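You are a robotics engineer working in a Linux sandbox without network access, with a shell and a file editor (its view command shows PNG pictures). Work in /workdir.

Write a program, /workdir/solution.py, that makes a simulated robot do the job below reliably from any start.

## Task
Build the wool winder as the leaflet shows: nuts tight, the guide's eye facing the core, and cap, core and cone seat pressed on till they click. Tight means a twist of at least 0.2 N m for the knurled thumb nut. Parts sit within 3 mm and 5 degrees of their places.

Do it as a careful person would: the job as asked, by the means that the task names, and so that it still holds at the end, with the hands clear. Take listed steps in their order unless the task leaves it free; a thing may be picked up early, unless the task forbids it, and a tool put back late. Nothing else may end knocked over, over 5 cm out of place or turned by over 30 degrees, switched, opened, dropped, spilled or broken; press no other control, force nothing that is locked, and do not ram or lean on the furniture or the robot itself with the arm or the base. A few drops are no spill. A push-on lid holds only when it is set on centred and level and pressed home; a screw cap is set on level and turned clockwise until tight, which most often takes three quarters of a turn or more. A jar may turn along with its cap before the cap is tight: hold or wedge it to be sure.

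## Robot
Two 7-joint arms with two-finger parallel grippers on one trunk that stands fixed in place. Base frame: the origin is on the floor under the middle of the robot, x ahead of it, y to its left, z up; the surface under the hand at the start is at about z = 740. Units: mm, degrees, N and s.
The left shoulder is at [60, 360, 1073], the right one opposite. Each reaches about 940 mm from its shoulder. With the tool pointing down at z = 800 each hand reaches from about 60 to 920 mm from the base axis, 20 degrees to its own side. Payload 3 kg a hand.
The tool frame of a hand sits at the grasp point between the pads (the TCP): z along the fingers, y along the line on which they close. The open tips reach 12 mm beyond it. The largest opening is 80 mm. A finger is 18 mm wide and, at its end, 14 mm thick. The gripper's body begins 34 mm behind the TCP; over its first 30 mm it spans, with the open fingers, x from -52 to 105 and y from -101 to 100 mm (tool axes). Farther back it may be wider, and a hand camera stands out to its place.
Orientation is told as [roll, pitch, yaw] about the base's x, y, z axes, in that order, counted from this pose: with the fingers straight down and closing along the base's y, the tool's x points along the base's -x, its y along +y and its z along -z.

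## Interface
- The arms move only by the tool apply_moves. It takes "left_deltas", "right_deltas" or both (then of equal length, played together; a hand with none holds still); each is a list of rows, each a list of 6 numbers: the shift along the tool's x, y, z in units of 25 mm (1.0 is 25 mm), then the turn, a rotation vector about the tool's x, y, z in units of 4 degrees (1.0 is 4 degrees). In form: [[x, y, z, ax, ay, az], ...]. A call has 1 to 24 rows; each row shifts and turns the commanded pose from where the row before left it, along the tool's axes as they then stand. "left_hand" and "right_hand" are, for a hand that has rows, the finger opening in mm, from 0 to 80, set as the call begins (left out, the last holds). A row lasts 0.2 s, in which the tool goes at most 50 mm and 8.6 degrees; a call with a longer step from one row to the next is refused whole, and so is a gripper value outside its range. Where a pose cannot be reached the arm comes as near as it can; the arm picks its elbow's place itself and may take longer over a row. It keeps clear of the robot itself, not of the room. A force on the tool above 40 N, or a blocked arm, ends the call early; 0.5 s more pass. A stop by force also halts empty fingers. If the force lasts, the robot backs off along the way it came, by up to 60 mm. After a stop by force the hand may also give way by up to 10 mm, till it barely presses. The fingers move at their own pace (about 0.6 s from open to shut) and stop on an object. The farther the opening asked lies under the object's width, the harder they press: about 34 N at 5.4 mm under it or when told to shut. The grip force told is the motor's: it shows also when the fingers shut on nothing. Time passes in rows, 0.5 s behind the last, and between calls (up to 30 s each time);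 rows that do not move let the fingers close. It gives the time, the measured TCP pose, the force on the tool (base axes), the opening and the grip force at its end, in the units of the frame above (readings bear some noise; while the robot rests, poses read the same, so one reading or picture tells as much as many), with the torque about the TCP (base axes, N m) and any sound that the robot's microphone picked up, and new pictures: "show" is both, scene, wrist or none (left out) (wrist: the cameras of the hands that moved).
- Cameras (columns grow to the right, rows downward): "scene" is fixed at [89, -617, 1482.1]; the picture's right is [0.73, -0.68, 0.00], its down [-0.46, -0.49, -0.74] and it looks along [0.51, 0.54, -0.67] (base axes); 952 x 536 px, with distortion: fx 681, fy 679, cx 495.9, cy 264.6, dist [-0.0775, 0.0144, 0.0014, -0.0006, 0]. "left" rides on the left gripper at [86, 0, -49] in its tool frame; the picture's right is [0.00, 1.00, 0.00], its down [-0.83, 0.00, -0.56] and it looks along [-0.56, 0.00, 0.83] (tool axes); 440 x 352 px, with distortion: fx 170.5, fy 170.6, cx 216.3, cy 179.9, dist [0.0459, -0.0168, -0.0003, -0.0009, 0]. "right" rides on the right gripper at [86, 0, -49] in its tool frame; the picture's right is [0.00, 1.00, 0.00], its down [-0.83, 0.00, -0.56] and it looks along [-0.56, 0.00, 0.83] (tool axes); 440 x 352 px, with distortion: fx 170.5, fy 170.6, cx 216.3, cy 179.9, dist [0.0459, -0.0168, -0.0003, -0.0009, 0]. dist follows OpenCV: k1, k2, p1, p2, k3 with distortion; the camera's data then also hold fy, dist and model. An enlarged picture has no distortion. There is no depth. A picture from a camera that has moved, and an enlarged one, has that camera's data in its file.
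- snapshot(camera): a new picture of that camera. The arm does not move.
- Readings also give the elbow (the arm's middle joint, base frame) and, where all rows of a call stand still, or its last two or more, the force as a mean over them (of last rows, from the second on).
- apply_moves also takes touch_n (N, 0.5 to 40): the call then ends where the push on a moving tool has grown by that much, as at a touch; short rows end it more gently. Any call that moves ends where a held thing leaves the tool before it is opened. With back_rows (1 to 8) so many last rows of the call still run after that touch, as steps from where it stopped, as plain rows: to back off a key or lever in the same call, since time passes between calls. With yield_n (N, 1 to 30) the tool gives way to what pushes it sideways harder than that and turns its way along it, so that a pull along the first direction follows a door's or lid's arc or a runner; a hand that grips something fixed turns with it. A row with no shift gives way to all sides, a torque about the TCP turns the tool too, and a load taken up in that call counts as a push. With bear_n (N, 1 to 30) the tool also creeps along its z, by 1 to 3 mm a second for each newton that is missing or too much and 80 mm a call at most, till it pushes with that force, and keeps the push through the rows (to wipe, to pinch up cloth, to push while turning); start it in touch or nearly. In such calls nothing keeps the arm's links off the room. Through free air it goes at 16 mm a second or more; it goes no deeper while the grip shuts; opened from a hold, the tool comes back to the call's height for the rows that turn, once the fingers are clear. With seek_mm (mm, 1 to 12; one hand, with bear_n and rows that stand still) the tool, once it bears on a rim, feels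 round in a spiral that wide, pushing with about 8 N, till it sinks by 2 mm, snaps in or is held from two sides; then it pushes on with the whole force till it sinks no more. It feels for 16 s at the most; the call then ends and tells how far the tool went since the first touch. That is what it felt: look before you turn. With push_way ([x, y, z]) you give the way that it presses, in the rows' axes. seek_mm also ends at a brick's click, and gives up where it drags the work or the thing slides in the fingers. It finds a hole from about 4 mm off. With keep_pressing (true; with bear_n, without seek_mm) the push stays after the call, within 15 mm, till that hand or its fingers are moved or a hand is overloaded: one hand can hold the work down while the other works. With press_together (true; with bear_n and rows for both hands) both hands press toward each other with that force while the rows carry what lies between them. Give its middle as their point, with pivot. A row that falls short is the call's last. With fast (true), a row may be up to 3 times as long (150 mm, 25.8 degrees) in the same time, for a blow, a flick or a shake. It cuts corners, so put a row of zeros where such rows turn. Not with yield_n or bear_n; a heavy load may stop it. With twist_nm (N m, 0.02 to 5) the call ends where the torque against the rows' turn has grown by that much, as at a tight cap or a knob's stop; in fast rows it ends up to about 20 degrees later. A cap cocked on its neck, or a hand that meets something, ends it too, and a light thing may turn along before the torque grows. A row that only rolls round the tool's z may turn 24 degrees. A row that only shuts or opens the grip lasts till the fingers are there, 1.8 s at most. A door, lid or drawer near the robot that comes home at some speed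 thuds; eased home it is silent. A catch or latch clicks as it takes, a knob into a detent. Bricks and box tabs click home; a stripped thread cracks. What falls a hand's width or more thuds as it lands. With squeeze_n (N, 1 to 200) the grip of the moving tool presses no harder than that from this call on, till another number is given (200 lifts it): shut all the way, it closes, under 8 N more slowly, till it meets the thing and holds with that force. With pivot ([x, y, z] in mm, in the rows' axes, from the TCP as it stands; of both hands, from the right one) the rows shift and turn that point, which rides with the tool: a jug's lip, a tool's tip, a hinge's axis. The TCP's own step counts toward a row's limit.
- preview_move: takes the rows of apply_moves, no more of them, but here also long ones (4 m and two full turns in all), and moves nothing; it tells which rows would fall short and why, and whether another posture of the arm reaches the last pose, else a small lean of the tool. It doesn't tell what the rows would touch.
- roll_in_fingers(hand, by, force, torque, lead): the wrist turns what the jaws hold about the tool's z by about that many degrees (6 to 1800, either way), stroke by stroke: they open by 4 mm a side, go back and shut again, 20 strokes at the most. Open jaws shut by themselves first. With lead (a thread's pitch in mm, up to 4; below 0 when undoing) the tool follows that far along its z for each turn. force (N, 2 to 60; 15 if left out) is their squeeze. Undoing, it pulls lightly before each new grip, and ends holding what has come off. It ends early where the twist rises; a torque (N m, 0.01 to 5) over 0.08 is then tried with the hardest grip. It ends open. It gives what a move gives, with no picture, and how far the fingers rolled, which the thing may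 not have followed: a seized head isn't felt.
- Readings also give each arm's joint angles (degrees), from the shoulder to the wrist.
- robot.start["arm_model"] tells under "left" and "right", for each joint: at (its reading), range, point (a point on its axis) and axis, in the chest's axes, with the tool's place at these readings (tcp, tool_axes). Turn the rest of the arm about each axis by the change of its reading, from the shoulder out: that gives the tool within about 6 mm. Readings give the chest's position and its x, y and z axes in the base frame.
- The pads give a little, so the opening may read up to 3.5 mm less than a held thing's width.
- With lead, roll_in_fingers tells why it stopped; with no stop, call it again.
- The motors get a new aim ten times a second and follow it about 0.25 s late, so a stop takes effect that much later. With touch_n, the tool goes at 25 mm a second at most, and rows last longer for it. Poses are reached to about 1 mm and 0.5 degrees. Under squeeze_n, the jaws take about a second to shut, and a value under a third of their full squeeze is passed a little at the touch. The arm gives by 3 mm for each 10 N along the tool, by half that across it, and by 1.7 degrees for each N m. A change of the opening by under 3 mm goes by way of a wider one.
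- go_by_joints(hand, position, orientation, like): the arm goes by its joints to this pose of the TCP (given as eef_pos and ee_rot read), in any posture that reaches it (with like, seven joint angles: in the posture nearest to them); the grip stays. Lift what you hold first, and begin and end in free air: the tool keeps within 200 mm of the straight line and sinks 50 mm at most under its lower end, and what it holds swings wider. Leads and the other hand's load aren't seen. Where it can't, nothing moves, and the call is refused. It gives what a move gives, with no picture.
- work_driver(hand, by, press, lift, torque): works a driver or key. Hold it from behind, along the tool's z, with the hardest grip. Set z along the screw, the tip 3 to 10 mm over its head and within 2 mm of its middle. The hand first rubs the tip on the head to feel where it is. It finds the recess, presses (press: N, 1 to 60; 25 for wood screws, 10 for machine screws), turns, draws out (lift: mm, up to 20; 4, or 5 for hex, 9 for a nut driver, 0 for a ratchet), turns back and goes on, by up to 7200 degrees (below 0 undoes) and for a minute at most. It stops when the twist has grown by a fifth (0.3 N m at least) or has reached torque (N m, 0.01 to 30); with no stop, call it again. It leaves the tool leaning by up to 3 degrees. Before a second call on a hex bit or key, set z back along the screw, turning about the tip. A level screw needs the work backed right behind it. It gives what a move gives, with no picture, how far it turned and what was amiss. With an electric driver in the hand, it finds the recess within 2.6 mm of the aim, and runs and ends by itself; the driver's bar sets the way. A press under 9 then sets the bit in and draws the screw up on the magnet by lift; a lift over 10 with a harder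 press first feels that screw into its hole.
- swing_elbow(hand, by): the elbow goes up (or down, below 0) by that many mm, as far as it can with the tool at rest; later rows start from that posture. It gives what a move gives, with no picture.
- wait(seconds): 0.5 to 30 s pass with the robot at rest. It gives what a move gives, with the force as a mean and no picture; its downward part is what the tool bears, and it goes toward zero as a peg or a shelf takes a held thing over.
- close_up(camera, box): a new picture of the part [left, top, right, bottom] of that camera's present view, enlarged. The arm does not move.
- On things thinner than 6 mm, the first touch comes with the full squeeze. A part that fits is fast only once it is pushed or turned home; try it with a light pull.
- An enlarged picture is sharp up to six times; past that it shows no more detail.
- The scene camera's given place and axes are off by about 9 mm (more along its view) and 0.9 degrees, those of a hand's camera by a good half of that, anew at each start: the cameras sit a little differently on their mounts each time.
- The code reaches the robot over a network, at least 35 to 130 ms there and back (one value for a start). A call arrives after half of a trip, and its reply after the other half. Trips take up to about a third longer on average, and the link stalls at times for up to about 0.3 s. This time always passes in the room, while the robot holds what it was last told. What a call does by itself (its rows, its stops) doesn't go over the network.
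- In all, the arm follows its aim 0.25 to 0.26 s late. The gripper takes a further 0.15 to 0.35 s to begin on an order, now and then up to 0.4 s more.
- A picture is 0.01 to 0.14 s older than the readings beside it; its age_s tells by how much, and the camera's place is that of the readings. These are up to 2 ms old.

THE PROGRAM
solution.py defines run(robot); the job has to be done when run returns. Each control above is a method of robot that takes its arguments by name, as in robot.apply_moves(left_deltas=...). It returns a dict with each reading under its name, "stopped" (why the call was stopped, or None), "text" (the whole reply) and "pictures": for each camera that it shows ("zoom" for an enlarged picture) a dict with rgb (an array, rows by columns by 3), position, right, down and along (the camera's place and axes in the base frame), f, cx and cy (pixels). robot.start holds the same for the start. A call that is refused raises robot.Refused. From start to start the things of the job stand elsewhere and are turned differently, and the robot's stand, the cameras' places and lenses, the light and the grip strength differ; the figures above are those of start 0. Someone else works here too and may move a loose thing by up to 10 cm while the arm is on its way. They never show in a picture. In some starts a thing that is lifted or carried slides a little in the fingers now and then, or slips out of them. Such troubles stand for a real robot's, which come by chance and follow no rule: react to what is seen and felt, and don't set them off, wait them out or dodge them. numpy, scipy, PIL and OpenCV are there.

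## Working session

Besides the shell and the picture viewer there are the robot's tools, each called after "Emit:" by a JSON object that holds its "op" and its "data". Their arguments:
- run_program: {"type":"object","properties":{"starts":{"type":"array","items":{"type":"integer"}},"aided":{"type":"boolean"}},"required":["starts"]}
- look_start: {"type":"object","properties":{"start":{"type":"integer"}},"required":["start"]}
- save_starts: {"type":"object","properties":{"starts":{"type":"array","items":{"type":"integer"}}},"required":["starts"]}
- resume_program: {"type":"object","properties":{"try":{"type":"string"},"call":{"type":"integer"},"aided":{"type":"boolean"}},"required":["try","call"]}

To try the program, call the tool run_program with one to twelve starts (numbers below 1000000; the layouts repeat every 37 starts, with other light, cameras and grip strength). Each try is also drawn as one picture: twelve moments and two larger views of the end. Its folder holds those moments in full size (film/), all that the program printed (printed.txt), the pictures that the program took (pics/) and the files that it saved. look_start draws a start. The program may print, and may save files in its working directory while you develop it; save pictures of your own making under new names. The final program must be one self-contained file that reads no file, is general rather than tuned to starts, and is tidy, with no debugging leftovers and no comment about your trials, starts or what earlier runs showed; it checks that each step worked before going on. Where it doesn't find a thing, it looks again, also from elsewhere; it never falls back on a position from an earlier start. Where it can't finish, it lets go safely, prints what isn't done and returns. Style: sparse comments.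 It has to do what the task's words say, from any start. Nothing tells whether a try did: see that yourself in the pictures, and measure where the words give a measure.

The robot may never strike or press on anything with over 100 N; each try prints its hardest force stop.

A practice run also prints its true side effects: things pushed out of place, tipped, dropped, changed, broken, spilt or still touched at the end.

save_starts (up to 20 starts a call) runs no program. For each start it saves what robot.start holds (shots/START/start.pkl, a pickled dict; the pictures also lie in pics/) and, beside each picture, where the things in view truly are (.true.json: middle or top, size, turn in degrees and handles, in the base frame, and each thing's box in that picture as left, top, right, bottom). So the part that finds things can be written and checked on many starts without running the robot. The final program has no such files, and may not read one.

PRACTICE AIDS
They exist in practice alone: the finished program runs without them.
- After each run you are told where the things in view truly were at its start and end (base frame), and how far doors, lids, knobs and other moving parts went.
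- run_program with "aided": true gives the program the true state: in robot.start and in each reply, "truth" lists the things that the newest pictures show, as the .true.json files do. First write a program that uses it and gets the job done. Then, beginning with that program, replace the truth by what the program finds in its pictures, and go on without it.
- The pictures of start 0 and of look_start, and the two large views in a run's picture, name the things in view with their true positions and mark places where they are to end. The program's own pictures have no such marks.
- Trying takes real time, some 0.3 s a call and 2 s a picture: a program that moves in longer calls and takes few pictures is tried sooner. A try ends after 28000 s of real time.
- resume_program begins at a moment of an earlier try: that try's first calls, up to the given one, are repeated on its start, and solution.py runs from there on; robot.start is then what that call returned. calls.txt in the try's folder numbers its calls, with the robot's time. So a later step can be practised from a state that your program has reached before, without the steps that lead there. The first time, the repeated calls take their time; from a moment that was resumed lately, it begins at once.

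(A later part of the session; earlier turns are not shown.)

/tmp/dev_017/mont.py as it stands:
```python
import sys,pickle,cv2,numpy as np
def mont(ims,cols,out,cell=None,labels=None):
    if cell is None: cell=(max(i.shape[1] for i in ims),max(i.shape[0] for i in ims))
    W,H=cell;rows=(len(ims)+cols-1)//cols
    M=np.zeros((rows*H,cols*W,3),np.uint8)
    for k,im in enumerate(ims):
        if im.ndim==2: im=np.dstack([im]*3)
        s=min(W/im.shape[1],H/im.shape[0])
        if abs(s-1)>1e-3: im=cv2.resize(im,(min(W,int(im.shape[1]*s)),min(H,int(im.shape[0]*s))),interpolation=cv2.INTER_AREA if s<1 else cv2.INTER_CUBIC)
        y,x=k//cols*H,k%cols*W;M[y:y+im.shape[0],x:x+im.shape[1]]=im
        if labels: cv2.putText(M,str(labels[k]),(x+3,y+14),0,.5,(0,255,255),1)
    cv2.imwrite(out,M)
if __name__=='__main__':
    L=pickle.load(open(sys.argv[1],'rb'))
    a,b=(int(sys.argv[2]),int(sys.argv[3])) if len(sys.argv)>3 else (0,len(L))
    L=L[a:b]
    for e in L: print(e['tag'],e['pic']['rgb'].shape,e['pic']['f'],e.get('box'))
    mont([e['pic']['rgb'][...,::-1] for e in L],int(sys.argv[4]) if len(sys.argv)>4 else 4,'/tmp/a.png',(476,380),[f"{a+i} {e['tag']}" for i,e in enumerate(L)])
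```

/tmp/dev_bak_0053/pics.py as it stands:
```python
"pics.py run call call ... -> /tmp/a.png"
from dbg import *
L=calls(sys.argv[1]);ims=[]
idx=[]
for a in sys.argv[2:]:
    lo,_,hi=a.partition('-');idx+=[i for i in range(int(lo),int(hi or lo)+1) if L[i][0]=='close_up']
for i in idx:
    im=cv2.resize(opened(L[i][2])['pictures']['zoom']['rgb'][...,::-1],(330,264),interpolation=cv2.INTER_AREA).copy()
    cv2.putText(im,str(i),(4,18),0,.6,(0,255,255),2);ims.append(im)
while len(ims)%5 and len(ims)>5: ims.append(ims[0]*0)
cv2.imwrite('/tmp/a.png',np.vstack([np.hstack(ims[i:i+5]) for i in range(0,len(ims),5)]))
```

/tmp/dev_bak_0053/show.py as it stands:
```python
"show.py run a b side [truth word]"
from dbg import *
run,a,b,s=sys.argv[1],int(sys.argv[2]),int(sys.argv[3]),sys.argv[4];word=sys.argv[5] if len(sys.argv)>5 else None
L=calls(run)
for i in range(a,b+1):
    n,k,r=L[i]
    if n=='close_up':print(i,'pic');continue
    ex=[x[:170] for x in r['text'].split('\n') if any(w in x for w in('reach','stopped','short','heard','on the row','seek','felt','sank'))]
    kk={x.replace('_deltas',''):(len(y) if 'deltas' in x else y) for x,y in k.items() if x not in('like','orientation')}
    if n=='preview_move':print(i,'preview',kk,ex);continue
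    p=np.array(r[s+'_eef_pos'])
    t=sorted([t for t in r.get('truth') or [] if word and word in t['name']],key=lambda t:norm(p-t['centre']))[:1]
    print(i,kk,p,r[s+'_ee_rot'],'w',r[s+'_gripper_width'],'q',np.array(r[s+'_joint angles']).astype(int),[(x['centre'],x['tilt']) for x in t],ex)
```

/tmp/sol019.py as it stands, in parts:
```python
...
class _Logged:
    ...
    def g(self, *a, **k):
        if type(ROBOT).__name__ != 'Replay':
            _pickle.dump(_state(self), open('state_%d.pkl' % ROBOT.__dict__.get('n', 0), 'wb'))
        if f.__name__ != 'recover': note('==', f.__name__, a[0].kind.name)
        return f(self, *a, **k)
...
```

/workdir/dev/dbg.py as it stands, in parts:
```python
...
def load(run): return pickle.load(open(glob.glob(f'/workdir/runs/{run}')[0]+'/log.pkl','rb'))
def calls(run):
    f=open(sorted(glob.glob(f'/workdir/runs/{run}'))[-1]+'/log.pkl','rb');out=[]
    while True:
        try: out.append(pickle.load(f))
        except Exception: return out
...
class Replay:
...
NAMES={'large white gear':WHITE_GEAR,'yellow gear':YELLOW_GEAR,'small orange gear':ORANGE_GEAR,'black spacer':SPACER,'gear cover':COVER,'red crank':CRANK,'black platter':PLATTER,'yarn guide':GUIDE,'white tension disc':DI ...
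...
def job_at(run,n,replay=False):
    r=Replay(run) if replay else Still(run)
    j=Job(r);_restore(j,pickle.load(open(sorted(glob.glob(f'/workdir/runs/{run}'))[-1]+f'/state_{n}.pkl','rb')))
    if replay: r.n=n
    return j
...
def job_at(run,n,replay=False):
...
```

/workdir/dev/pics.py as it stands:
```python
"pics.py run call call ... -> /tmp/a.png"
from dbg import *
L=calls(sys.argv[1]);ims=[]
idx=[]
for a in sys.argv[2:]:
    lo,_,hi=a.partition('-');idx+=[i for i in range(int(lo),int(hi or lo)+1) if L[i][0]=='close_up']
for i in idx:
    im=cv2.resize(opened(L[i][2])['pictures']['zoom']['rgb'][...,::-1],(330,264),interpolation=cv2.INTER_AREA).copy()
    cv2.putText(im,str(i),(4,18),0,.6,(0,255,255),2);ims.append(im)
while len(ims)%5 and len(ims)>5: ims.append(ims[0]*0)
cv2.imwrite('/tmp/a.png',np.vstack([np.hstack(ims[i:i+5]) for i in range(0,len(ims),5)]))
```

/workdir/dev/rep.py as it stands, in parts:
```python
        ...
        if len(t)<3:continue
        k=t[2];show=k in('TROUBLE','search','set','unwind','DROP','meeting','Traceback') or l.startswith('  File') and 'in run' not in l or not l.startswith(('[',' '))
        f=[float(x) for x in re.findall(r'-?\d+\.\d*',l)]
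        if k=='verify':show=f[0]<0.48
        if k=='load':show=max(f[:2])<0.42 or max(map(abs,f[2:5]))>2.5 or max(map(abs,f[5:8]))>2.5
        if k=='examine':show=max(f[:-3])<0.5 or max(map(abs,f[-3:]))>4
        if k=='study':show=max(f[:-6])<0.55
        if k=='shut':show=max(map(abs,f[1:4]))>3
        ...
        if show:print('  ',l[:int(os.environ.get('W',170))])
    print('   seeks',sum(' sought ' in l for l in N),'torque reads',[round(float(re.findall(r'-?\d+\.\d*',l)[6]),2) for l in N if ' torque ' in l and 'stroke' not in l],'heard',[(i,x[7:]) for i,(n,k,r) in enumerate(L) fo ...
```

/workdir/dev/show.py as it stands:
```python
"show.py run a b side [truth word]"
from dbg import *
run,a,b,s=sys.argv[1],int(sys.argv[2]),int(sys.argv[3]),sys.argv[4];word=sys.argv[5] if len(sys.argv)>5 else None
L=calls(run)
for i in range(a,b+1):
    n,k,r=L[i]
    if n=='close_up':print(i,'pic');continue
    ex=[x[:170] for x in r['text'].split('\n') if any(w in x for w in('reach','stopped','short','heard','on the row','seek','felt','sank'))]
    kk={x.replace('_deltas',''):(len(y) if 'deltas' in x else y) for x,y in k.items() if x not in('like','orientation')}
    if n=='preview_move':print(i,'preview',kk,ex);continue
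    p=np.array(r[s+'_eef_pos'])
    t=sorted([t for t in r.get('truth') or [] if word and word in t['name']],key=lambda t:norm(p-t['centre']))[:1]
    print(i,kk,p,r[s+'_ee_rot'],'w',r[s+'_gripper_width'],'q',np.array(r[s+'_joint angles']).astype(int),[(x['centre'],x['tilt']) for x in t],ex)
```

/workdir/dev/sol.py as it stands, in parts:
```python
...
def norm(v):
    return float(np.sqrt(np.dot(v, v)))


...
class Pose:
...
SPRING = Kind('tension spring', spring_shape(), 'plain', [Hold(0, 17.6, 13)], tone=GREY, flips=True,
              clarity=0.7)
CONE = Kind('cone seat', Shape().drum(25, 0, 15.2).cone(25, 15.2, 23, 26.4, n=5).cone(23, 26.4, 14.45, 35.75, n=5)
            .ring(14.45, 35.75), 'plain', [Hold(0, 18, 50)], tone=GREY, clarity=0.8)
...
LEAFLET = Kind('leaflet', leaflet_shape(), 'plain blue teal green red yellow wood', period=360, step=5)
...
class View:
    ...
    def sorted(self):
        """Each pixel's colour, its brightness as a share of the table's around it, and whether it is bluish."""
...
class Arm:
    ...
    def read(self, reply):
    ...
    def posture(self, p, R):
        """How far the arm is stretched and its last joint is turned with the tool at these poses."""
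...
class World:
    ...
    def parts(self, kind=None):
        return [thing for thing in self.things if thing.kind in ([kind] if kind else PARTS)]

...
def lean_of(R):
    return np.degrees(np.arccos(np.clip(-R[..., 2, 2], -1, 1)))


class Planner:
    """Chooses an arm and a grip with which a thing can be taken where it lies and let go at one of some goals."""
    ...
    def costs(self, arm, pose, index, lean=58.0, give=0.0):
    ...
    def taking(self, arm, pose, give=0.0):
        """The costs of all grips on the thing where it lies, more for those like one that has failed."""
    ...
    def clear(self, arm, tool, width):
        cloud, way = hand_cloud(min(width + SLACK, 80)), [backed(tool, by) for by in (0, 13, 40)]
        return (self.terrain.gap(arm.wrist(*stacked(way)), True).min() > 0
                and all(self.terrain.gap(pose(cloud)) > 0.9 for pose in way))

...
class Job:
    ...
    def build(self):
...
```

```bash
cd /workdir/dev; python - <<'E'
s=open('rep.py').read()
i=s.index("    print('   seeks'")
s=s[:i]+"""    print('   seeks',sum(' sought ' in l for l in N),'tight',[l.split('tighten ')[1].replace('(fingers rolled:','').replace('stopped: the twist at the wrist rose to the torque asked for)','T') for l in N if ' tighten ' in l],'turned',round(sum(float(l.split()[3]) for l in N if ' stroke ' in l)),'heard',[(i,x[7:27]) for i,(n,k,r) in enumerate(L) for x in r['text'].split('\\n') if x.startswith('heard')],'force',[(i,r['stopped'][:60]) for i,(n,k,r) in enumerate(L) if i and r.get('stops so far')!=L[i-1][2].get('stops so far') and r.get('stops so far') and r.get('stopped')][:3])
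"""
s=s.replace("show=f[0]<0.48","show=f[0]<(0.27 if 'yellow' in l else 0.42)").replace("'DROP','meeting',","'DROP',").replace("show=max(f[:-3])<0.5 or max(map(abs,f[-3:]))>4","show=max(f[:-3])<0.42 or max(map(abs,f[-3:]))>5.5").replace("show=max(f[:-6])<0.55","show=max(f[:-6])<0.45")
open('rep.py','w').write(s)
E
W=150 python rep.py 022 | grep -v "search tension" | awk '!/022_start15/ || 1' | cut -c1-420 | head -120
```

```text
== 022_start10 cpu 61 s, clock 976 s
   [113 204s]   verify orange gear 0.37 [0.22 0.04 0.02] turn -11.35
   seeks 5 tight ['0.3  56.0 T', '0.3  12.0 T', '0.3  21.0 T'] turned 7273 heard [(321, 'snap'), (334, 'snap'), (537, 'snap')] force []
== 022_start13 cpu 68 s, clock 921 s
   [116 212s]   verify orange gear 0.41 [-0.22 -0.44  0.51] turn -7.41
   [193 353s] examine thumb nut ((thumb nut 0.02) (tension disc 0.01)) [ 5.28 -2.49  0.  ]
   [204 380s] TROUBLE Trouble('the thumb nut could not be taken') ((left [ 429.8  480.8 1029.1] None) (right [401.9  14.9 817. ] None))
   [294 543s] TROUBLE Blocked('the right arm did not get through') ((left [499.5 126.5 862.6] None) (right [498.6   1.2 868.4] stopped in row 24 (right h
   [304 562s] set down platter -0.57 [420.34 -41.02 760.08]
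   [400 698s] search thumb nut 0
   seeks 3 tight ['0.3  39.0 T', '0.3  12.0 T', '0.3  17.0 T'] turned 6545 heard [(343, 'snap'), (355, 'snap'), (546, 'snap')] force [(294, 'stopped in row 24 (right hand): the force on the tool passed')]
== 022_start15 Stopped: the tension spring could not be taken. Not done: tension spring, thumb nut, cone seat, yarn guide | cpu 173 s, clock 854 s
   [82 162s] examine spacer ((spacer 0.04) (axle cap -0.0) (tension spring 0.0)) [-3.32 -7.34  0.  ]
   [92 183s] TROUBLE Trouble('the spacer could not be taken') ((left [490.4 146.7 822.7] None) (right [ 429.3 -483.2 1030.7] None))
   [108 211s] TROUBLE Trouble('the spacer could not be taken') ((left [744.6  48.8 802.2] None) (right [ 429.3 -483.2 1030.7] None))
   [108 211s] search spacer 0
   [166 310s] set down thumb nut -0.24 [460.62 199.64 747.86]
   [181 336s] set down thumb nut 0.8 [ 460.62 -100.1   748.9 ]
   [393 707s]   sought -3.18 force [ 0.7 -0.2  1.2] off [0.67 0.  ] clock: 706.6
   [410 734s] TROUBLE Trouble('the tension spring could not be taken') ((left [ 429.5  479.7 1030.2] None) (right [605.3 -87.1 829.5] None))
   [412 743s] TROUBLE Trouble('the tension spring could not be taken') ((left [ 429.5  479.7 1030.2] None) (right [ 846.1 -243.1  862.3] None))
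   [414 753s] TROUBLE Trouble('the tension spring could not be taken') ((left [ 429.5  479.7 1030.2] None) (right [ 845.2 -241.8  861.2] None))
   [416 760s] TROUBLE Trouble('the tension spring could not be taken') ((left [ 429.5  479.7 1030.2] None) (right [ 844.5 -242.7  861.7] None))
   [418 767s] TROUBLE Trouble('the tension spring could not be taken') ((left [ 429.5  479.7 1030.2] None) (right [ 846.2 -243.2  861.7] None))
   [420 774s] TROUBLE Trouble('the tension spring could not be taken') ((left [ 429.5  479.7 1030.2] None) (right [ 844.9 -241.9  861.1] None))
   [422 782s] TROUBLE Trouble('the tension spring could not be taken') ((left [ 429.5  479.7 1030.2] None) (right [ 844.9 -241.9  861.2] None))
   [424 790s] TROUBLE Trouble('the tension spring could not be taken') ((left [ 429.5  479.7 1030.2] None) (right [ 845.6 -242.9  861.3] None))
   [426 797s] TROUBLE Trouble('the tension spring could not be taken') ((left [ 429.5  479.7 1030.2] None) (right [ 845.7 -242.7  861.6] None))
   [428 804s] TROUBLE Trouble('the tension spring could not be taken') ((left [ 429.5  479.7 1030.2] None) (right [ 846.3 -241.9  861.3] None))
   [430 812s] TROUBLE Trouble('the tension spring could not be taken') ((left [ 429.5  479.7 1030.2] None) (right [ 844.8 -242.7  862.2] None))
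   [432 823s] TROUBLE Trouble('the tension spring could not be taken') ((left [ 429.5  479.7 1030.2] None) (right [ 844.9 -242.5  861.1] None))
   [434 832s] TROUBLE Trouble('the tension spring could not be taken') ((left [ 429.5  479.7 1030.2] None) (right [ 845.6 -241.4  862.2] None))
   [436 842s] TROUBLE Trouble('the tension spring could not be taken') ((left [ 429.5  479.7 1030.2] None) (right [ 844.9 -243.2  861.2] None))
   seeks 4 tight ['0.3  11.0 T', '0.3  11.0 T'] turned 4318 heard [(366, 'snap'), (379, 'snap')] force []
== 022_start16 cpu 55 s, clock 863 s
   [330 592s]   sought -6.28 force [-0.4  0.3  0.5] off [0.41 0.12] clock: 591.9
   seeks 5 tight ['0.3  11.0 T', '0.3  11.0 T', '0.3  11.0 T'] turned 6538 heard [(303, 'snap'), (315, 'snap'), (502, 'snap')] force [(330, 'stopped in row 2 (right hand): the force on the tool passed ')]
== 022_start17 cpu 57 s, clock 873 s
   [329 570s]   sought -2.2 force [-0.2 -1.1  0.7] off [-0.37  0.5 ] clock: 570.0
   [354 606s]   load (0.49 0.42) [-3.17  0.07  1.99] [ 0.13 -0.19 -0.02]
   [358 617s] TROUBLE Trouble('the tension spring did not go on') ((left [ 430.7  480.6 1029.8] None) (right [ 567.7 -135.3  844.9] None))
   [360 619s]   load (0.39 0.34) [-1.08 -0.03  0.27] [-0.09 -0.67  0.01]
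   [363 622s] set down tension spring -1.58 [ 440.35 -140.09  747.22]
   [383 648s] examine thumb nut ((thumb nut -0.0)) [ 0.01 -0.   -0.  ]
   [383 648s] TROUBLE Trouble('the thumb nut could not be taken') ((left [ 430.7  480.6 1029.8] None) (right [ 476.7 -210.   797.4] None))
   [383 648s] search thumb nut 0
   seeks 4 tight ['0.3  12.0 T', '0.3  23.0 T', '0.3  38.0 T'] turned 6513 heard [(296, 'snap'), (309, 'snap'), (527, 'snap')] force []
== 022_start18 cpu 71 s, clock 1056 s
   [84 149s]   shut 15.2 error [ 0.46 -1.08 -3.08] force [ 0.4 -0.2  0.9]
   [86 153s]   load (0.04 0.22) [3.55 0.08 7.87] [ 0.   -7.55  0.  ]
   [91 167s]   sought 43.71 force [-1.2 -0.1  0.7] off [-9.13 -0.61] clock: 167.1
   [92 168s] TROUBLE Trouble('the spacer did not go on') ((left [615.3 102.6 830.9] None) (right [ 430.4 -481.8 1030.1] None))
   [94 170s]   load (0.12 0.05) [-0.71  0.29 -1.69] [-0.06  0.27  0.  ]
   [98 174s] set down spacer 3.18 [460.07 159.82 755.68]
   [102 178s] examine spacer ((spacer 0.25)) [0.88 1.64 0.01]
   [121 209s] set down spacer -0.03 [401.26  79.62 753.86]
   [125 219s] unwind right (-138.4 44.0 125.0 147.7 -38.4 66.7 12.9)
   [133 241s] examine spacer ((spacer 0.2)) [ 0.   -0.06 -0.16]
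   [133 241s] TROUBLE Trouble('the spacer could not be taken') ((left [ 434.5  483.7 1026.6] None) (right [397.6  80.  809.7] None))
   [155 277s] search spacer 0
   [194 343s]   shut 26.2 error [ 3.37  0.42 -0.07] force [0.8 0.2 0. ]
   [265 476s] set down thumb nut 0.28 [460.14 179.85 748.38]
   [415 744s]   sought -4.61 force [-0.5 -0.8  1. ] off [-0.77 -0.04] clock: 744.2
   [441 786s]   shut 13.0 error [-1.49 -0.6  -3.43] force [-0.1 -0.1 -0.2]
   [605 1032s]   load (0.37 0.35) [-0.99  0.26  1.96] [0.01 0.83 0.04]
   [610 1046s]   sought -2.66 force [-0.6  0.   1.2] off [1.99 5.46] clock: 1046.3
   seeks 9 tight ['0.3  11.0 T', '0.3  21.0 T', '0.3  21.0 T'] turned 6509 heard [(388, 'snap'), (400, 'snap'), (595, 'snap')] force [(55, 'stopped in row 1 (left hand): the force on the tool passed i')]
== 022_start19 cpu 64 s, clock 901 s
   [38 81s] examine white gear ((white gear 0.02)) [-2.14  4.66  0.01]
   [48 105s] TROUBLE Trouble('the white gear could not be taken') ((left [527.5 390.3 847.1] None) (right [ 429.7 -481.  1030. ] None))
   [48 105s] search white gear 0
   [342 612s]   sought -3.98 force [-1.2  0.1  0.1] off [ 0.08 -1.53] clock: 611.5
   [367 650s]   load (0.3 0.07) [-2.44 -0.02  0.17] [0.08 0.39 0.  ]
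   seeks 5 tight ['0.3  27.0 T', '0.3  27.0 T', '0.3  11.0 T'] turned 6447 heard [(314, 'snap'), (326, 'snap'), (519, 'snap')] force [(342, 'stopped in row 2 (right hand): the force on the tool passed ')]
== 022_start38 cpu 75 s, clock 992 s
   [41 87s]   shut 20.9 error [-3.02 -0.58 -0.22] force [ 0.1 -0.3 -1.4]
   [56 114s]   shut 16.4 error [-0.83  3.21 -1.72] force [ 0.8 -0.4  0.1]
   [266 509s]   verify white gear 0.34 [0.09 0.8  0.09] turn -14.95
   [343 636s]   sought -3.71 force [ 0.6  0.1 -0.1] off [-0.7   0.91] clock: 635.7
   [347 644s] unwind right (-144.3 39.5 128.5 149.0 -34.0 62.6 8.7)
   [363 681s] set down yarn guide 0.34 [ 421.25 -220.07  798.41]
   [371 689s] grasp right tension disc tcp in part [ 0.   0.  16.2] lean 32.0 roll (690.06 -180.53) q7 -152.8
   seeks 8 tight ['0.3  12.0 T', '0.3  11.0 T', '0.3  31.0 T'] turned 6486 heard [(313, 'snap'), (328, 'snap'), (548, 'snap')] force []
== 022_start6 cpu 64 s, clock 936 s
   [53 103s] examine yellow gear ((yellow gear 0.1)) [4.84 2.5  0.01]
   [63 126s] TROUBLE Trouble('the yellow gear could not be taken') ((left [415.  256.1 829. ] None) (right [ 431.4 -482.8 1030. ] None))
   [64 129s] search yellow gear 0
   [294 558s]   sought 12.73 force [-0.1 -1.   1.1] off [0.61 0.77] clock: 558.4
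   seeks 8 tight ['0.3  29.0 T', '0.3  11.0 T', '0.3  41.0 T'] turned 6530 heard [(338, 'snap'), (350, 'snap'), (539, 'snap')] force []
== 022_start7 cpu 71 s, clock 1006 s
   [201 372s] set down thumb nut 1.01 [459.78 159.71 749.11]
   [280 529s]   load (0.32 0.47) [ 2.73  0.69 -1.49] [ 0.09 -0.77  0.79]
   [292 548s] set down crank 1.45 [420.67  19.68 765.11]
   [380 706s]   sought -5.76 force [-0.3 -0.1  0.2] off [0.32 0.35] clock: 705.7
   [404 751s]   load (0.43 0.38) [-3.43  0.17  2.04] [0.02 0.59 0.  ]
   [409 759s]   sought -2.2 force [0.9 0.6 0.5] off [2.74 0.41] clock: 758.9
   [567 994s]   load (0.33 0.32) [-1.86  0.1   1.62] [0.08 0.92 0.01]
   seeks 5 tight ['0.3  31.0 T', '0.3  11.0 T', '0.3  12.0 T'] turned 6522 heard [(351, 'snap'), (361, 'snap'), (557, 'snap'), (558, 'pop')] force []
```

```bash
cd /workdir/dev; export OMP_NUM_THREADS=1 OPENBLAS_NUM_THREADS=1; mkdir -p old22; cp sol.py old22/sol.py; cp dbg.py mont.py hook.py old22/; cat > old22/loads.py <<'E'
from dbg import *
import os
sol.note=lambda *a:None
for d in sorted(glob.glob('/workdir/runs/022_*')):
    run=os.path.basename(d);r=Replay(run);out=[]
    def feel(self,arm,view,f=Job.__dict__.get('_f',Job.feel_load)):
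        tool=view.hand[1];prior=tool@arm.grip;kind=arm.load.kind
        f(self,arm,view);post=tool@arm.grip
        T=[t for m in (r.n,r.n+1) for t in (r.L[m][2].get('truth') or []) if NAMES.get(t['name'],CONE if 'cone' in t['name'] else None) is kind and norm(t['centre']-prior(kind.middle))<25 and m==r.n]
        P=lambda p:(p.p,p.R)
        out.append(dict(n=r.n,kind=kind.name,tool=P(tool),prior=P(prior),post=P(post),truth=T[:1],cam=dict(vars(arm.camera)),width=arm.width,side=arm.side,pic=r.L[r.n][2]['pictures']))
    Job._f=Job.__dict__.get('_f',Job.feel_load);Job.feel_load=feel
    try: Job(r).build()
    except End: pass
    pickle.dump(out,open(f'/workdir/dev/loads_{run}.pkl','wb'));print(run,len(out),r.n,len(r.L),flush=True)
E
(cd old22; nohup python loads.py > loads.out 2>&1 &) ; python show.py 022_start7 553 560 right | cut -c1-300; python show.py 022_start13 290 295 right | cut -c1-300;  python show.py 022_start13 290 295 left | cut -c1-200; python show.py 022_start16 327 331 right disc| cut -c1-420; python show.py 022_start18 52 56 left yellow| cut -c1-420; grep meeting ../runs/022_start13/notes.txt
```

```text
553 pic
554 {'right': 1} [ 623.9 -180.6  784.6] [-0.2, 0.0, 90.1] w 48.4 q [ 21  34  -3 117   3  28 -74] [] []
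555 {'right': 1} [ 623.1 -179.9  785.6] [-0.2, -0.7, 90.0] w 48.4 q [ 20  34  -2 117   4  28 -75] [] []
556 {'right': 1} [ 622.5 -181.2  785.5] [0.2, -0.3, 90.0] w 48.4 q [ 20  34  -2 117   4  29 -75] [] []
557 {'right': 5, 'touch_n': 7.0} [ 622.  -180.3  767.5] [0.1, -0.2, 90.1] w 48.4 q [ 20  36  -2 116   4  27 -75] [] ['heard: snap', "stopped in row 5 (right hand): the force on the tool changed by as much as was asked; the commanded pose now lies on the row's line, as far along as the tool got"]
558 {'right': 1, 'right_hand': 60.4} [ 622.8 -180.9  768.7] [0.1, -0.2, 90.1] w 60.5 q [ 20  36  -2 116   4  27 -75] [] ['heard: pop']
559 {'right': 3} [ 623.1 -181.9  810.4] [0.1, -0.2, 90.1] w 60.5 q [ 20  30  -2 117   3  31 -74] [] []
560 pic
290 {'right': 1, 'squeeze_n': 200, 'right_hand': 0.0} [ 629.7 -325.1  775.1] [-0.4, 0.1, 59.9] w 21.4 q [ 24  35 -19 120  23  27 -72] [] []
291 preview {'right': 16} ['every row is in reach']
292 preview {'left': 15} ['every row is in reach']
293 {'left': 15, 'left_hand': 80.0} [ 629.6 -325.   775.1] [-0.4, 0.1, 59.9] w 21.4 q [ 24  35 -19 120  23  27 -72] [] []
294 {'right': 24} [498.6   1.2 868.4] [73.8, 63.5, -10.0] w 21.4 q [ 15  31   5 127 101  74  -4] [] ['stopped in row 24 (right hand): the force on the tool passed its limit at 40 N (the readings are from after the stop); the commanded pose is now the measured one']
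295 {'left': 4} [498.5   1.6 868.8] [73.8, 63.5, -9.9] w 21.4 q [ 15  31   5 127 101  74  -4] [] []
290 {'right': 1, 'squeeze_n': 200, 'right_hand': 0.0} [ 428.1  479.  1029.3] [0.0, 0.1, 0.4] w 40.4 q [ -4 -25 -12 151  -6  54 -12] [] []
291 preview {'right': 16} ['every row is in reach']
292 preview {'left': 15} ['every row is in reach']
293 {'left': 15, 'left_hand': 80.0} [499.5 126.5 862.6] [-78.8, -55.3, -13.3] w 79.6 q [  19   30  -15  132   92   90 -127] [] []
294 {'right': 24} [499.8 126.7 862.4] [-78.7, -55.3, -13.4] w 79.6 q [  19   30  -15  132   92   90 -127] [] ['stopped in row 24 (right hand): the force on the tool passed its limit at 40 N (the readi
295 {'left': 4} [502.3 171.5 866.8] [-78.7, -55.3, -13.4] w 79.6 q [  16   30  -17  132   87   93 -127] [] []
327 {'right': 1} [556.1 -35.7 836.8] [-0.2, -7.5, 74.8] w 26.5 q [  9  28  22 122 -12  26 -35] [([556.0, -36.0, 825.0], 1)] []
328 {'right': 1} [557.5 -36.  836.6] [0.1, -8.0, 74.7] w 26.5 q [  8  28  23 121 -11  26 -36] [([558.0, -36.0, 824.0], 1)] []
329 {'right': 13, 'touch_n': 7.0} [557.6 -35.3 812.4] [-0.1, -7.9, 74.8] w 26.5 q [ 10  32  21 121 -13  23 -35] [([558.0, -35.0, 800.0], 1)] ["stopped in row 8 (right hand): the force on the tool changed by as much as was asked; the commanded pose now lies on the row's line, as far along as the tool got"]
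330 {'right': 2, 'bear_n': 10, 'seek_mm': 4, 'push_way': [0.13360178650785176, 0.00014138299322151999, 0.9910350864892521]} [556.9 -35.8 780.6] [-0.1, -8.0, 74.8] w 26.5 q [ 11  36  19 120 -15  20 -34] [([557.0, -36.0, 769.0], 1)] ['stopped in row 2 (right hand): the force on the tool passed its limit at 40 N (the readings are from after the stop); the commanded pose is now the measured one']
331 {'right': 1, 'right_hand': 38.5} [556.8 -35.8 780.6] [-0.1, -8.0, 74.8] w 38.7 q [ 11  36  19 120 -15  20 -34] [([557.0, -36.0, 768.0], 0)] []
52 pic
53 {'left': 2, 'left_hand': 30.0} [612.9 273.7 791.8] [-0.1, 0.1, -31.3] w 29.9 q [-16  32  24 122 -26  29  -4] [([613.0, 272.0, 751.0], 0)] []
54 {'left': 6, 'touch_n': 12} [612.5 272.6 762.5] [-0.1, 0.1, -31.3] w 29.9 q [-14  36  21 121 -28  26  -2] [([613.0, 272.0, 751.0], 0)] []
55 {'left': 1, 'squeeze_n': 200, 'left_hand': 0.0} [612.6 272.5 762.5] [-0.1, 0.1, -31.3] w 17.3 q [-14  36  21 121 -28  26  -2] [([613.0, 272.0, 751.0], 0)] ['stopped in row 1 (left hand): the force on the tool passed its limit at 40 N (the readings are from after the stop); the commanded pose is now the measured one']
56 {'left': 15} [623.1  -8.4 820.6] [-0.1, -0.1, -52.8] w 17.3 q [  7  45  29  96 -29  45  -2] [([623.0, -9.0, 809.0], 0)] []
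[292 534s] meeting [500.     0.   864.67] [-0.08  0.99 -0.12] [-0.44  0.07  0.89] [499.72 127.16 863.18] [-0.08 -0.99 -0.12] [-0.55  0.14 -0.82]
[313 571s] meeting [500.     0.   872.01] [-0.05  0.99 -0.13] [-0.42  0.1   0.9 ] [499.98 128.45 869.95] [-0.05 -0.99 -0.13] [-0.35  0.14 -0.93]
```

View /workdir/runs/022_start7/film.png

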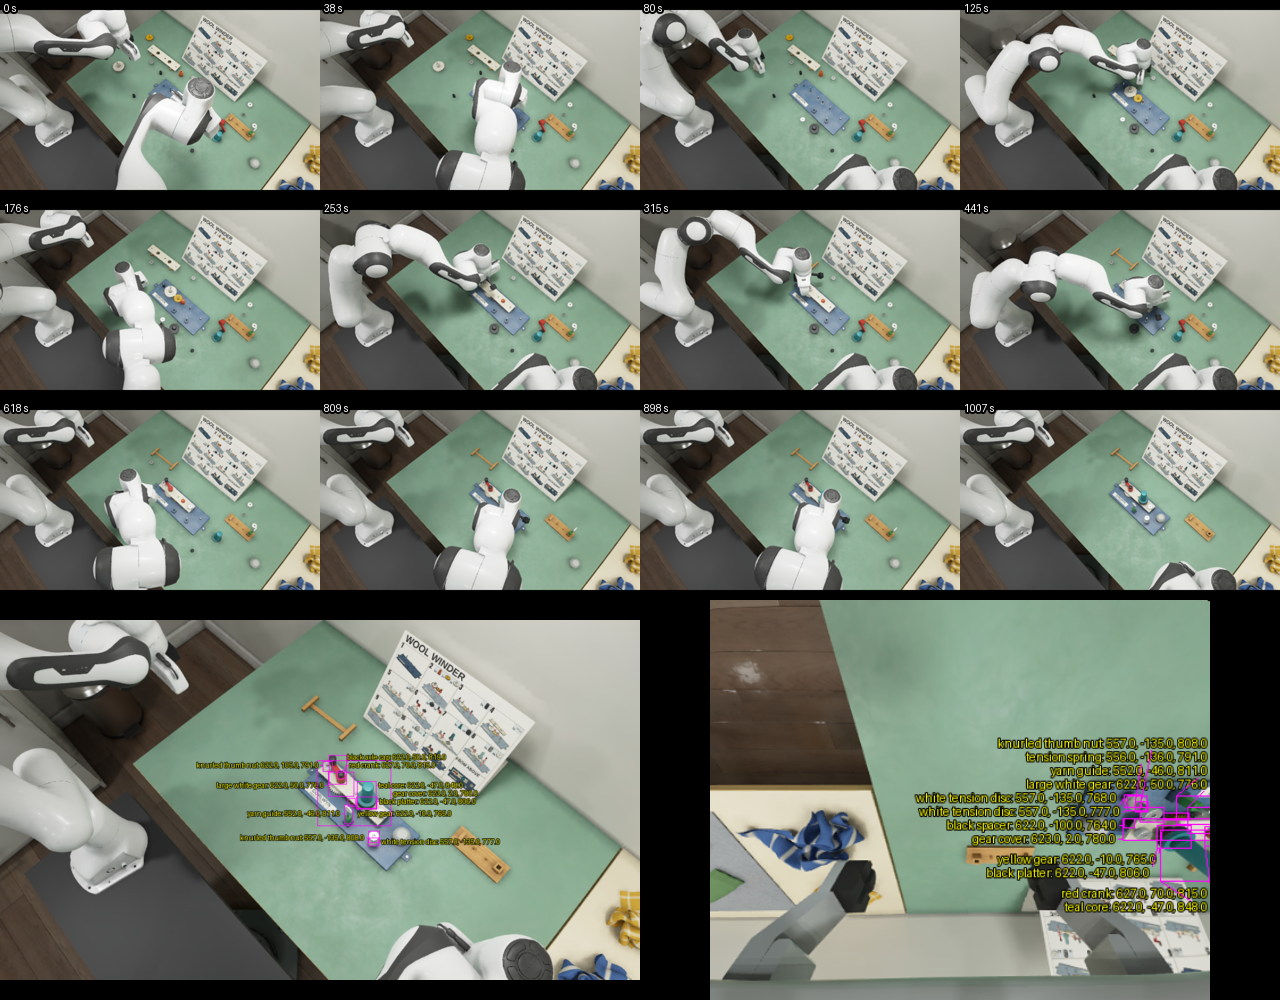

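```bash
cd /workdir/dev; export OMP_NUM_THREADS=1 OPENBLAS_NUM_THREADS=1; python - <<'E'
from dbg import *
for run,n in (('022_start13',294),('022_start18',55),('022_start16',330),('022_start7',558)):
    L=calls(run)
    for i in (n-1,n,n+1):
        r=L[i][2]
        print(run,i,*[(s,r[s+'_contact_force'],r[s+'_wrist_torque']) for s in('left','right')],r.get('stops so far'))
    print([x for x in L[n][2]['text'].split('\n') if not x.startswith(('left_','right_','chest'))], [k for k in L[n][2] if not k.startswith(('left','right'))])
L=calls('022_start13')
print([(t['name'],t['centre']) for t in L[294][2]['truth']])
E
grep -h -B3 -A1 "pressed" ../runs/022_start1[036]/notes.txt | grep "pressed\|== press\|lowered" | cut -c1-120; ls ../runs/022_start13/film
```

```text
022_start13 293 ('left', [0.4, 0.8, 0.1], [-0.02, 0.01, 0.03]) ('right', [0.5, -0.8, 0.2], [0.01, -0.01, -0.02]) None
022_start13 294 ('left', [-0.1, -0.2, -1.0], [-0.04, 0.03, -0.01]) ('right', [1.3, -0.5, -0.9], [0.02, -0.01, 0.02]) 1, the hardest at 40 N
022_start13 295 ('left', [-0.1, -0.2, -0.7], [-0.02, 0.0, 0.01]) ('right', [0.1, -0.8, 0.2], [0.02, 0.0, 0.0]) 1, the hardest at 40 N
['clock: 543.4', "right joints allow a turn about the tool's z of: [120.0, -200.0]", 'stops so far: 1, the hardest at 40 N', 'stopped in row 24 (right hand): the force on the tool passed its limit at 40 N (the readings are from after the stop); the commanded pose is now the measured one'] ['stopped', 'text', 'clock', 'chest position', 'chest axes', 'stops so far', 'stopped in row 24 (right hand)', 'truth', 'pictures']
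022_start18 54 ('left', [-0.3, -0.1, 0.2], [0.0, -0.01, -0.01]) ('right', [-0.1, -0.5, -0.1], [0.02, 0.01, 0.02]) None
022_start18 55 ('left', [0.8, 0.2, 0.5], [0.01, 0.0, 0.01]) ('right', [-0.7, -0.1, 0.8], [0.01, 0.0, -0.01]) 1, the hardest at 40 N
022_start18 56 ('left', [0.1, 0.0, -0.5], [0.01, 0.02, -0.04]) ('right', [0.0, -0.7, 0.6], [-0.01, 0.01, 0.04]) 1, the hardest at 40 N
['clock: 106.4', "left joints allow a turn about the tool's z of: [230.0, -180.0]", 'stops so far: 1, the hardest at 40 N', 'stopped in row 1 (left hand): the force on the tool passed its limit at 40 N (the readings are from after the stop); the commanded pose is now the measured one'] ['stopped', 'text', 'clock', 'chest position', 'chest axes', 'stops so far', 'stopped in row 1 (left hand)', 'truth', 'pictures']
022_start16 329 ('left', [0.7, 0.5, 0.3], [0.0, -0.05, 0.01]) ('right', [-1.2, -0.3, 0.6], [-0.02, -0.01, -0.01]) None
022_start16 330 ('left', [-0.5, 0.1, -0.6], [0.0, -0.02, -0.01]) ('right', [-0.4, 0.3, 0.5], [-0.01, -0.01, 0.0]) 1, the hardest at 40 N
022_start16 331 ('left', [1.1, 0.7, -0.2], [-0.01, 0.0, -0.01]) ('right', [0.6, -0.4, 1.2], [-0.01, 0.0, 0.01]) 1, the hardest at 40 N
['clock: 591.9', "right joints allow a turn about the tool's z of: [200.0, -200.0]", 'the right tool went since the first touch: [-0.9, -0.4, -31.8]', 'stops so far: 1, the hardest at 40 N', 'stopped in row 2 (right hand): the force on the tool passed its limit at 40 N (the readings are from after the stop); the commanded pose is now the measured one'] ['stopped', 'text', 'clock', 'the right tool went since the first touch', 'chest position', 'chest axes', 'stops so far', 'stopped in row 2 (right hand)', 'truth', 'pictures']
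022_start7 557 ('left', [-0.1, 0.4, -0.1], [0.01, 0.01, 0.02]) ('right', [-1.4, 1.5, -0.8], [-0.1, -0.04, 0.06]) None
022_start7 558 ('left', [-0.7, -0.1, 0.9], [-0.03, 0.01, 0.0]) ('right', [0.2, -0.6, 0.9], [0.06, -0.01, 0.0]) None
022_start7 559 ('left', [0.6, 0.2, -0.5], [0.02, -0.01, 0.01]) ('right', [-0.2, 0.0, 0.5], [0.0, 0.04, 0.0]) None
['clock: 980.2', "right joints allow a turn about the tool's z of: [230.0, -170.0]", 'heard: pop'] ['stopped', 'text', 'clock', 'chest position', 'chest axes', 'heard', 'truth', 'pictures']
[('large white gear', [622.0, 51.0, 776.0]), ('yellow gear', [622.0, -10.0, 765.0]), ('small orange gear', [622.0, -47.0, 776.0]), ('black spacer', [622.0, -100.0, 764.0]), ('black spacer', [622.0, 105.0, 764.0]), ('gear cover', [622.0, 3.0, 780.0]), ('red crank', [617.0, 70.0, 815.0]), ('black platter', [498.0, 15.0, 865.0]), ('yarn guide', [790.0, -410.0, 807.0]), ('white tension disc', [709.0, 14.0, 744.0]), ('white tension disc', [702.0, -464.0, 744.0]), ('tension spring', [705.0, -32.0, 749.0]), ('black axle cap', [693.0, -336.0, 748.0]), ('teal core', [447.0, -151.0, 781.0]), ('knurled thumb nut', [622.0, -100.0, 791.0]), ('knurled thumb nut', [622.0, 105.0, 791.0])]
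[337 612s]   lowered 1.45 force [-1.5 -2.9  5.3] off [-0.07  0.31]
[340 614s] == press axle cap
[343 620s]   pressed 1.76 [ 0.1 -0.2  3.2] (heard: snap)
[297 538s]   lowered 1.53 force [0.4 0.  0.8] off [0.2  0.38]
[300 540s] == press axle cap
[303 546s]   pressed 1.05 [-0.6  0.4  4.3] (heard: snap)
00_0s.png
01_22s.png
02_87s.png
03_119s.png
04_167s.png
05_215s.png
06_300s.png
07_372s.png
08_529s.png
09_653s.png
10_852s.png
11_921s.png
```

```bash
cd /workdir/dev; export OMP_NUM_THREADS=1 OPENBLAS_NUM_THREADS=1; sed -n '/^\[7[0-9] /,/^\[16[0-9] /p' ../runs/022_start18/notes.txt | cut -c1-160 | head -44; python show.py 022_start18 81 86 left spacer | cut -c1-200;  python pics.py 022_start18 79-135; cat old22/loads.out
```

```text
[71 129s]   load (0.57 0.51) [ 1.06  0.58 -1.06] [ 0.01  0.41 -0.08]
[71 129s]   base shift True [-0.19  0.44 -0.  ]
[75 133s]   lowered 42.48 force [-2.5  0.3  1.7] off [0.85 0.04]
[76 138s]   sought 1.19 force [ 0.4 -0.1 -1.2] off [0.04 0.17] clock: 137.9
[79 140s]   verify orange gear 0.74 [ 0.39 -0.12  0.22] turn -0.06
[79 140s] == fit spacer
[81 144s] examine spacer ((spacer 0.87) (axle cap 0.51) (tension spring 0.21)) [-0.53 -0.03 -0.02]
[81 144s] grasp left spacer tcp in part [ 0.  0. 22.] lean 0.0 roll (391.86 -46.92) q7 -31.4
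[84 149s]   shut 15.2 error [ 0.46 -1.08 -3.08] force [ 0.4 -0.2  0.9]
[86 153s]   load (0.04 0.22) [3.55 0.08 7.87] [ 0.   -7.55  0.  ]
[86 153s]   base shift True [-0.23 -0.67  0.  ]
[90 157s]   lowered 51.81 force [ 1.5 -2.   2. ] off [-0.11  1.65]
[91 167s]   sought 43.71 force [-1.2 -0.1  0.7] off [-9.13 -0.61] clock: 167.1
[92 168s] TROUBLE Trouble('the spacer did not go on') ((left [615.3 102.6 830.9] None) (right [ 430.4 -481.8 1030.1] None))
[94 170s]   load (0.12 0.05) [-0.71  0.29 -1.69] [-0.06  0.27  0.  ]
[98 174s] set down spacer 3.18 [460.07 159.82 755.68]
[100 177s] == fit spacer
[102 178s] examine spacer ((spacer 0.25)) [0.88 1.64 0.01]
[107 189s] study ((spacer 0.72)) [462.03 155.22 746.71] [ 0.25 -0.97 -0.01]
[111 194s] examine spacer ((spacer 0.62)) [-0.56 -0.07  0.22]
[113 194s] grasp right spacer tcp in part [10.  0. 19.] lean 25.1 roll (532.16 -71.23) q7 -70.1
[116 200s]   shut 14.2 error [ 0.4  -0.59 -0.89] force [ 0.9 -0.1  0.3]
[118 205s]   load (0.78 0.62) [-1.6   0.76 -0.65] [ 0.1  -0.03  0.22]
[121 209s] set down spacer -0.03 [401.26  79.62 753.86]
[125 219s] unwind right (-138.4 44.0 125.0 147.7 -38.4 66.7 12.9)
[126 224s] == fit spacer
[131 237s] study ((spacer 0.53)) [397.04  78.35 756.23] [-0.03 -0.    1.  ]
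[133 241s] examine spacer ((spacer 0.2)) [ 0.   -0.06 -0.16]
[133 241s] TROUBLE Trouble('the spacer could not be taken') ((left [ 434.5  483.7 1026.6] None) (right [397.6  80.  809.7] None))
[133 241s] == fit spacer
[137 249s] examine spacer ((spacer 0.78) (axle cap 0.2) (tension spring 0.21)) [0.08 0.07 0.  ]
[138 249s] grasp left spacer tcp in part [-0.  0. 28.] lean 16.0 roll (710.97 6.91) q7 18.1
[141 253s]   shut 15.2 error [ 1.18  0.04 -0.3 ] force [ 0.1 -0.2  0.4]
[143 257s]   load (0.74 0.68) [ 0.64  0.21 -0.73] [ 0.11  1.06 -0.03]
[143 257s]   base shift True [-0.52 -0.75  0.  ]
[147 264s]   lowered 0.72 force [1.7 1.7 3.5] off [-0.08 -0.28]
[150 266s]   verify spacer 0.64 [ 0.32 -0.79  0.02] turn 0.0
[150 266s] == fit spacer
[153 274s] examine spacer ((spacer 0.17) (axle cap 0.31) (tension spring 0.59)) [ 0.94  0.73 -0.05]
[153 274s] == fit spacer
[155 277s] examine spacer ((spacer 0.16) (axle cap 0.51) (tension spring 0.2)) [-1.69 -0.67 -0.06]
[155 277s] == fit spacer
[155 277s] search spacer 0
[159 282s] examine spacer ((spacer 0.82) (axle cap 0.44) (tension spring 0.22)) [-0.22  0.63 -0.08]
81 pic
82 {'left': 2, 'left_hand': 28.0} [526.7 374.3 788.1] [0.2, 0.1, -45.1] w 27.9 q [-26  22  20 141 -25  18 -28] [([525.0, 375.0, 752.0], 0)] []
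83 {'left': 6, 'touch_n': 12} [526.  374.5 758.9] [0.2, 0.1, -45.0] w 27.9 q [-24  27  17 139 -31  15 -23] [([525.0, 375.0, 752.0], 0)] []
84 {'left': 1, 'squeeze_n': 200, 'left_hand': 0.0} [526.  374.5 758.9] [0.2, 0.1, -45.0] w 15.2 q [-24  27  17 139 -31  15 -23] [([525.0, 376.0, 753.0], 0)] []
85 {'left': 16} [630.   81.3 825.7] [0.2, 0.1, -75.1] w 14.2 q [ -2  39  29 106 -28  41 -30] [([627.0, 91.0, 811.0], 10)] []
86 pic
022_start10 18 558 559
```

View /tmp/a.png

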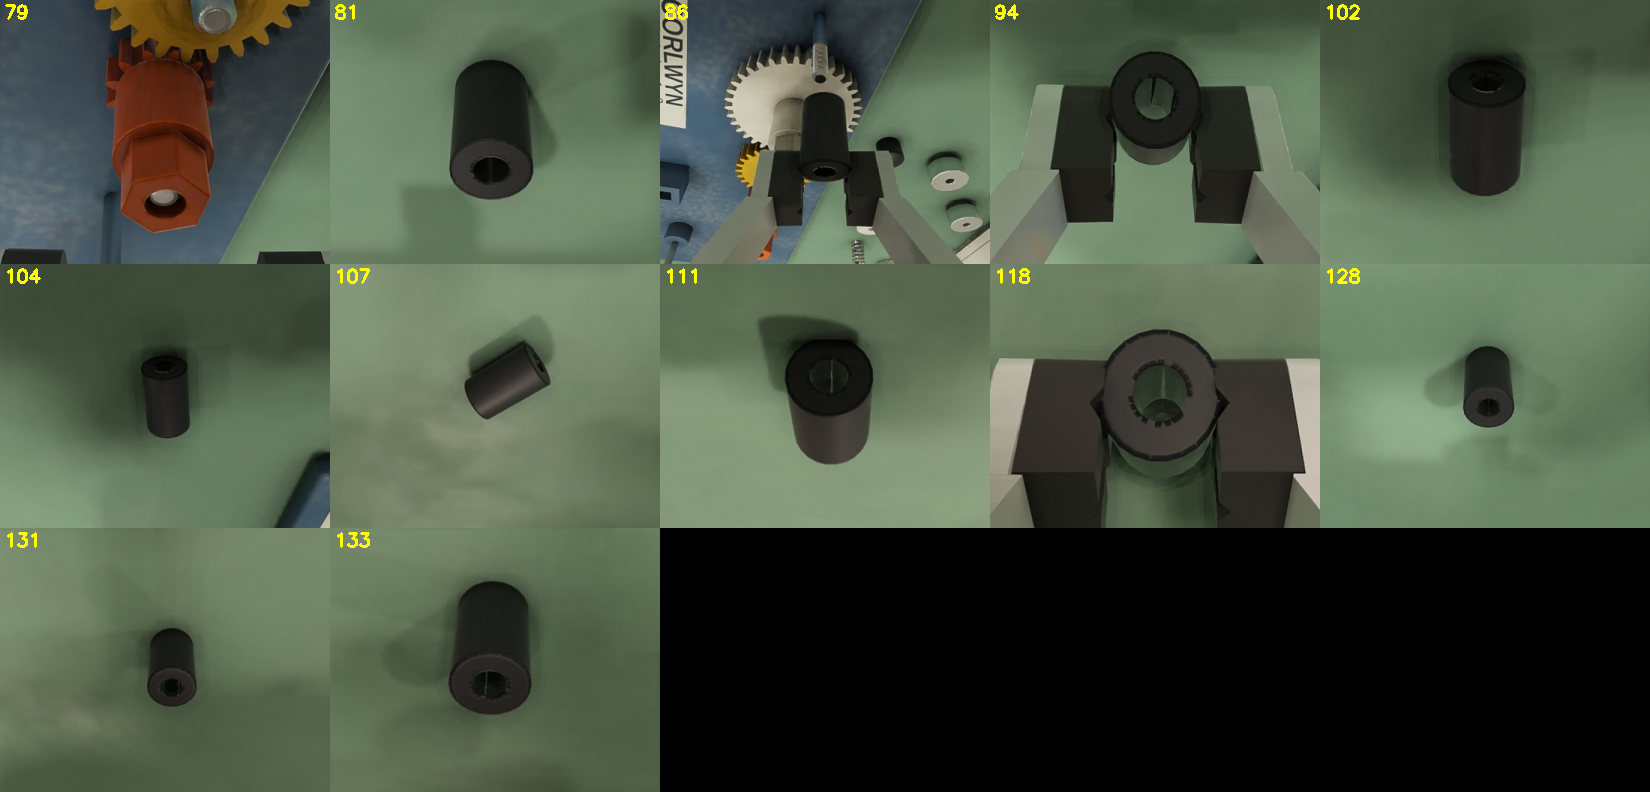

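```bash
cd /workdir/dev; export OMP_NUM_THREADS=1 OPENBLAS_NUM_THREADS=1; ls ../runs/022_start15/state_4*|head -3; python show.py 022_start15 409 414 right | cut -c1-250; cat > t2.py <<'E'
from dbg import *
j=job_at('022_start15',409) if glob.glob('../runs/022_start15/state_409.pkl') else job_at('022_start15',410)
w=j.world;t=w.parts(SPRING)[0];print(t.centre,t.pose.axis,[(x.kind.name,x.centre) for x in w.things if norm(x.centre-t.centre)<260], w.parts(LEAFLET)[0].pose.p)
P=Planner(w,t);arm=w.arms[1];g=P.grips
p,R=t.pose(g.p),t.pose.R@g.R
st,roll=arm.posture(p,R);ok=(st<711)&(lean_of(R)<58)
print(len(p),ok.sum(),st.min());c,_=P.costs(arm,t.pose,slice(None),give=45);c2,_=P.taking(arm,t.pose,45);print(np.isfinite(c).sum(),np.isfinite(c2).sum())
for i in np.argsort(st+100*(lean_of(R)>58))[:14]: print(g.p[i],lean_of(R[i]).round(),st[i].round(1),roll[i].round(),g.cost[i].round(1),c[i].round(1),c2[i].round(1),P.clear(arm,Pose(p[i],R[i]),13))
E
python t2.py
```

```text
../runs/022_start15/state_410.pkl
../runs/022_start15/state_412.pkl
../runs/022_start15/state_414.pkl
409 {'right': 3} [605.3 -87.1 829.5] [-0.1, -8.1, 44.8] w 38.7 q [ 13  29  12 119  -8  23 -13] [] []
410 pic
411 {'right': 8, 'right_hand': 80.0} [ 846.1 -243.1  862.3] [-0.2, -17.7, -0.1] w 79.8 q [10 50 -2 77 -2 33 11] [] []
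412 pic
413 {'right': 1, 'right_hand': 80.0} [ 845.2 -241.8  861.2] [0.0, -18.2, -0.1] w 79.8 q [10 50 -2 78 -2 32 11] [] []
414 picTraceback (most recent call last):
  File "/workdir/dev/t2.py", line 3, in <module>
    w=j.world;t=w.parts(SPRING)[0];print(t.centre,t.pose.axis,[(x.kind.name,x.centre) for x in w.things if norm(x.centre-t.centre)<260], w.parts(LEAFLET)[0].pose.p)
                ~~~~~~~~~~~~~~~^^^
IndexError: list index out of range
```

```bash
cd /workdir/dev; export OMP_NUM_THREADS=1 OPENBLAS_NUM_THREADS=1; sed -i "s/^j=job_at.*/j=job_at('022_start15',max(n for n in [int(x.split('_')[-1][:-4]) for x in glob.glob('..\/runs\/022_start15\/state_*')] if n<405))/" t2.py; python t2.py; cat old22/loads.out
```

```text
[ 930.28 -242.34  748.8 ] [-0.  0.  1.] [('rack', array([ 707.88, -355.59,  753.99])), ('tension disc', array([ 817.56, -144.52,  744.61])), ('tension spring', array([ 930.28, -242.34,  748.8 ]))] [880.5  12.5 740. ]
20688 594 698.3810927375492
55 11
[-9.66 -2.59 19.  ] 48.0 698.4 -206.0 3.1 11.8 inf False
[-9.66 -2.59 19.  ] 48.0 698.4 -26.0 3.1 inf inf False
[-10.   0.  19.] 48.0 698.4 27.0 3.1 inf inf False
[-10.   0.  19.] 48.0 698.4 -153.0 3.1 inf inf False
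[-9.66 -2.59 16.  ] 48.0 699.4 -206.0 2.8 13.3 inf False
[-9.66 -2.59 16.  ] 48.0 699.4 -26.0 2.8 inf inf False
[-10.   0.  16.] 48.0 699.4 27.0 2.8 inf inf False
[-10.   0.  16.] 48.0 699.4 -153.0 2.8 inf inf False
[-8.66 -5.   16.  ] 56.0 700.1 100.0 2.7 14.8 inf False
[-8.66 -5.   16.  ] 56.0 700.1 -80.0 2.7 inf inf False
[-6.76 -1.81 22.  ] 48.0 700.2 -25.0 2.7 inf inf False
[-6.76 -1.81 22.  ] 48.0 700.2 -205.0 2.7 11.9 inf False
[-7.  0. 22.] 48.0 700.2 -153.0 2.7 inf inf False
[-7.  0. 22.] 48.0 700.2 27.0 2.7 inf inf False
022_start10 18 558 559
022_start13 19 567 568
```

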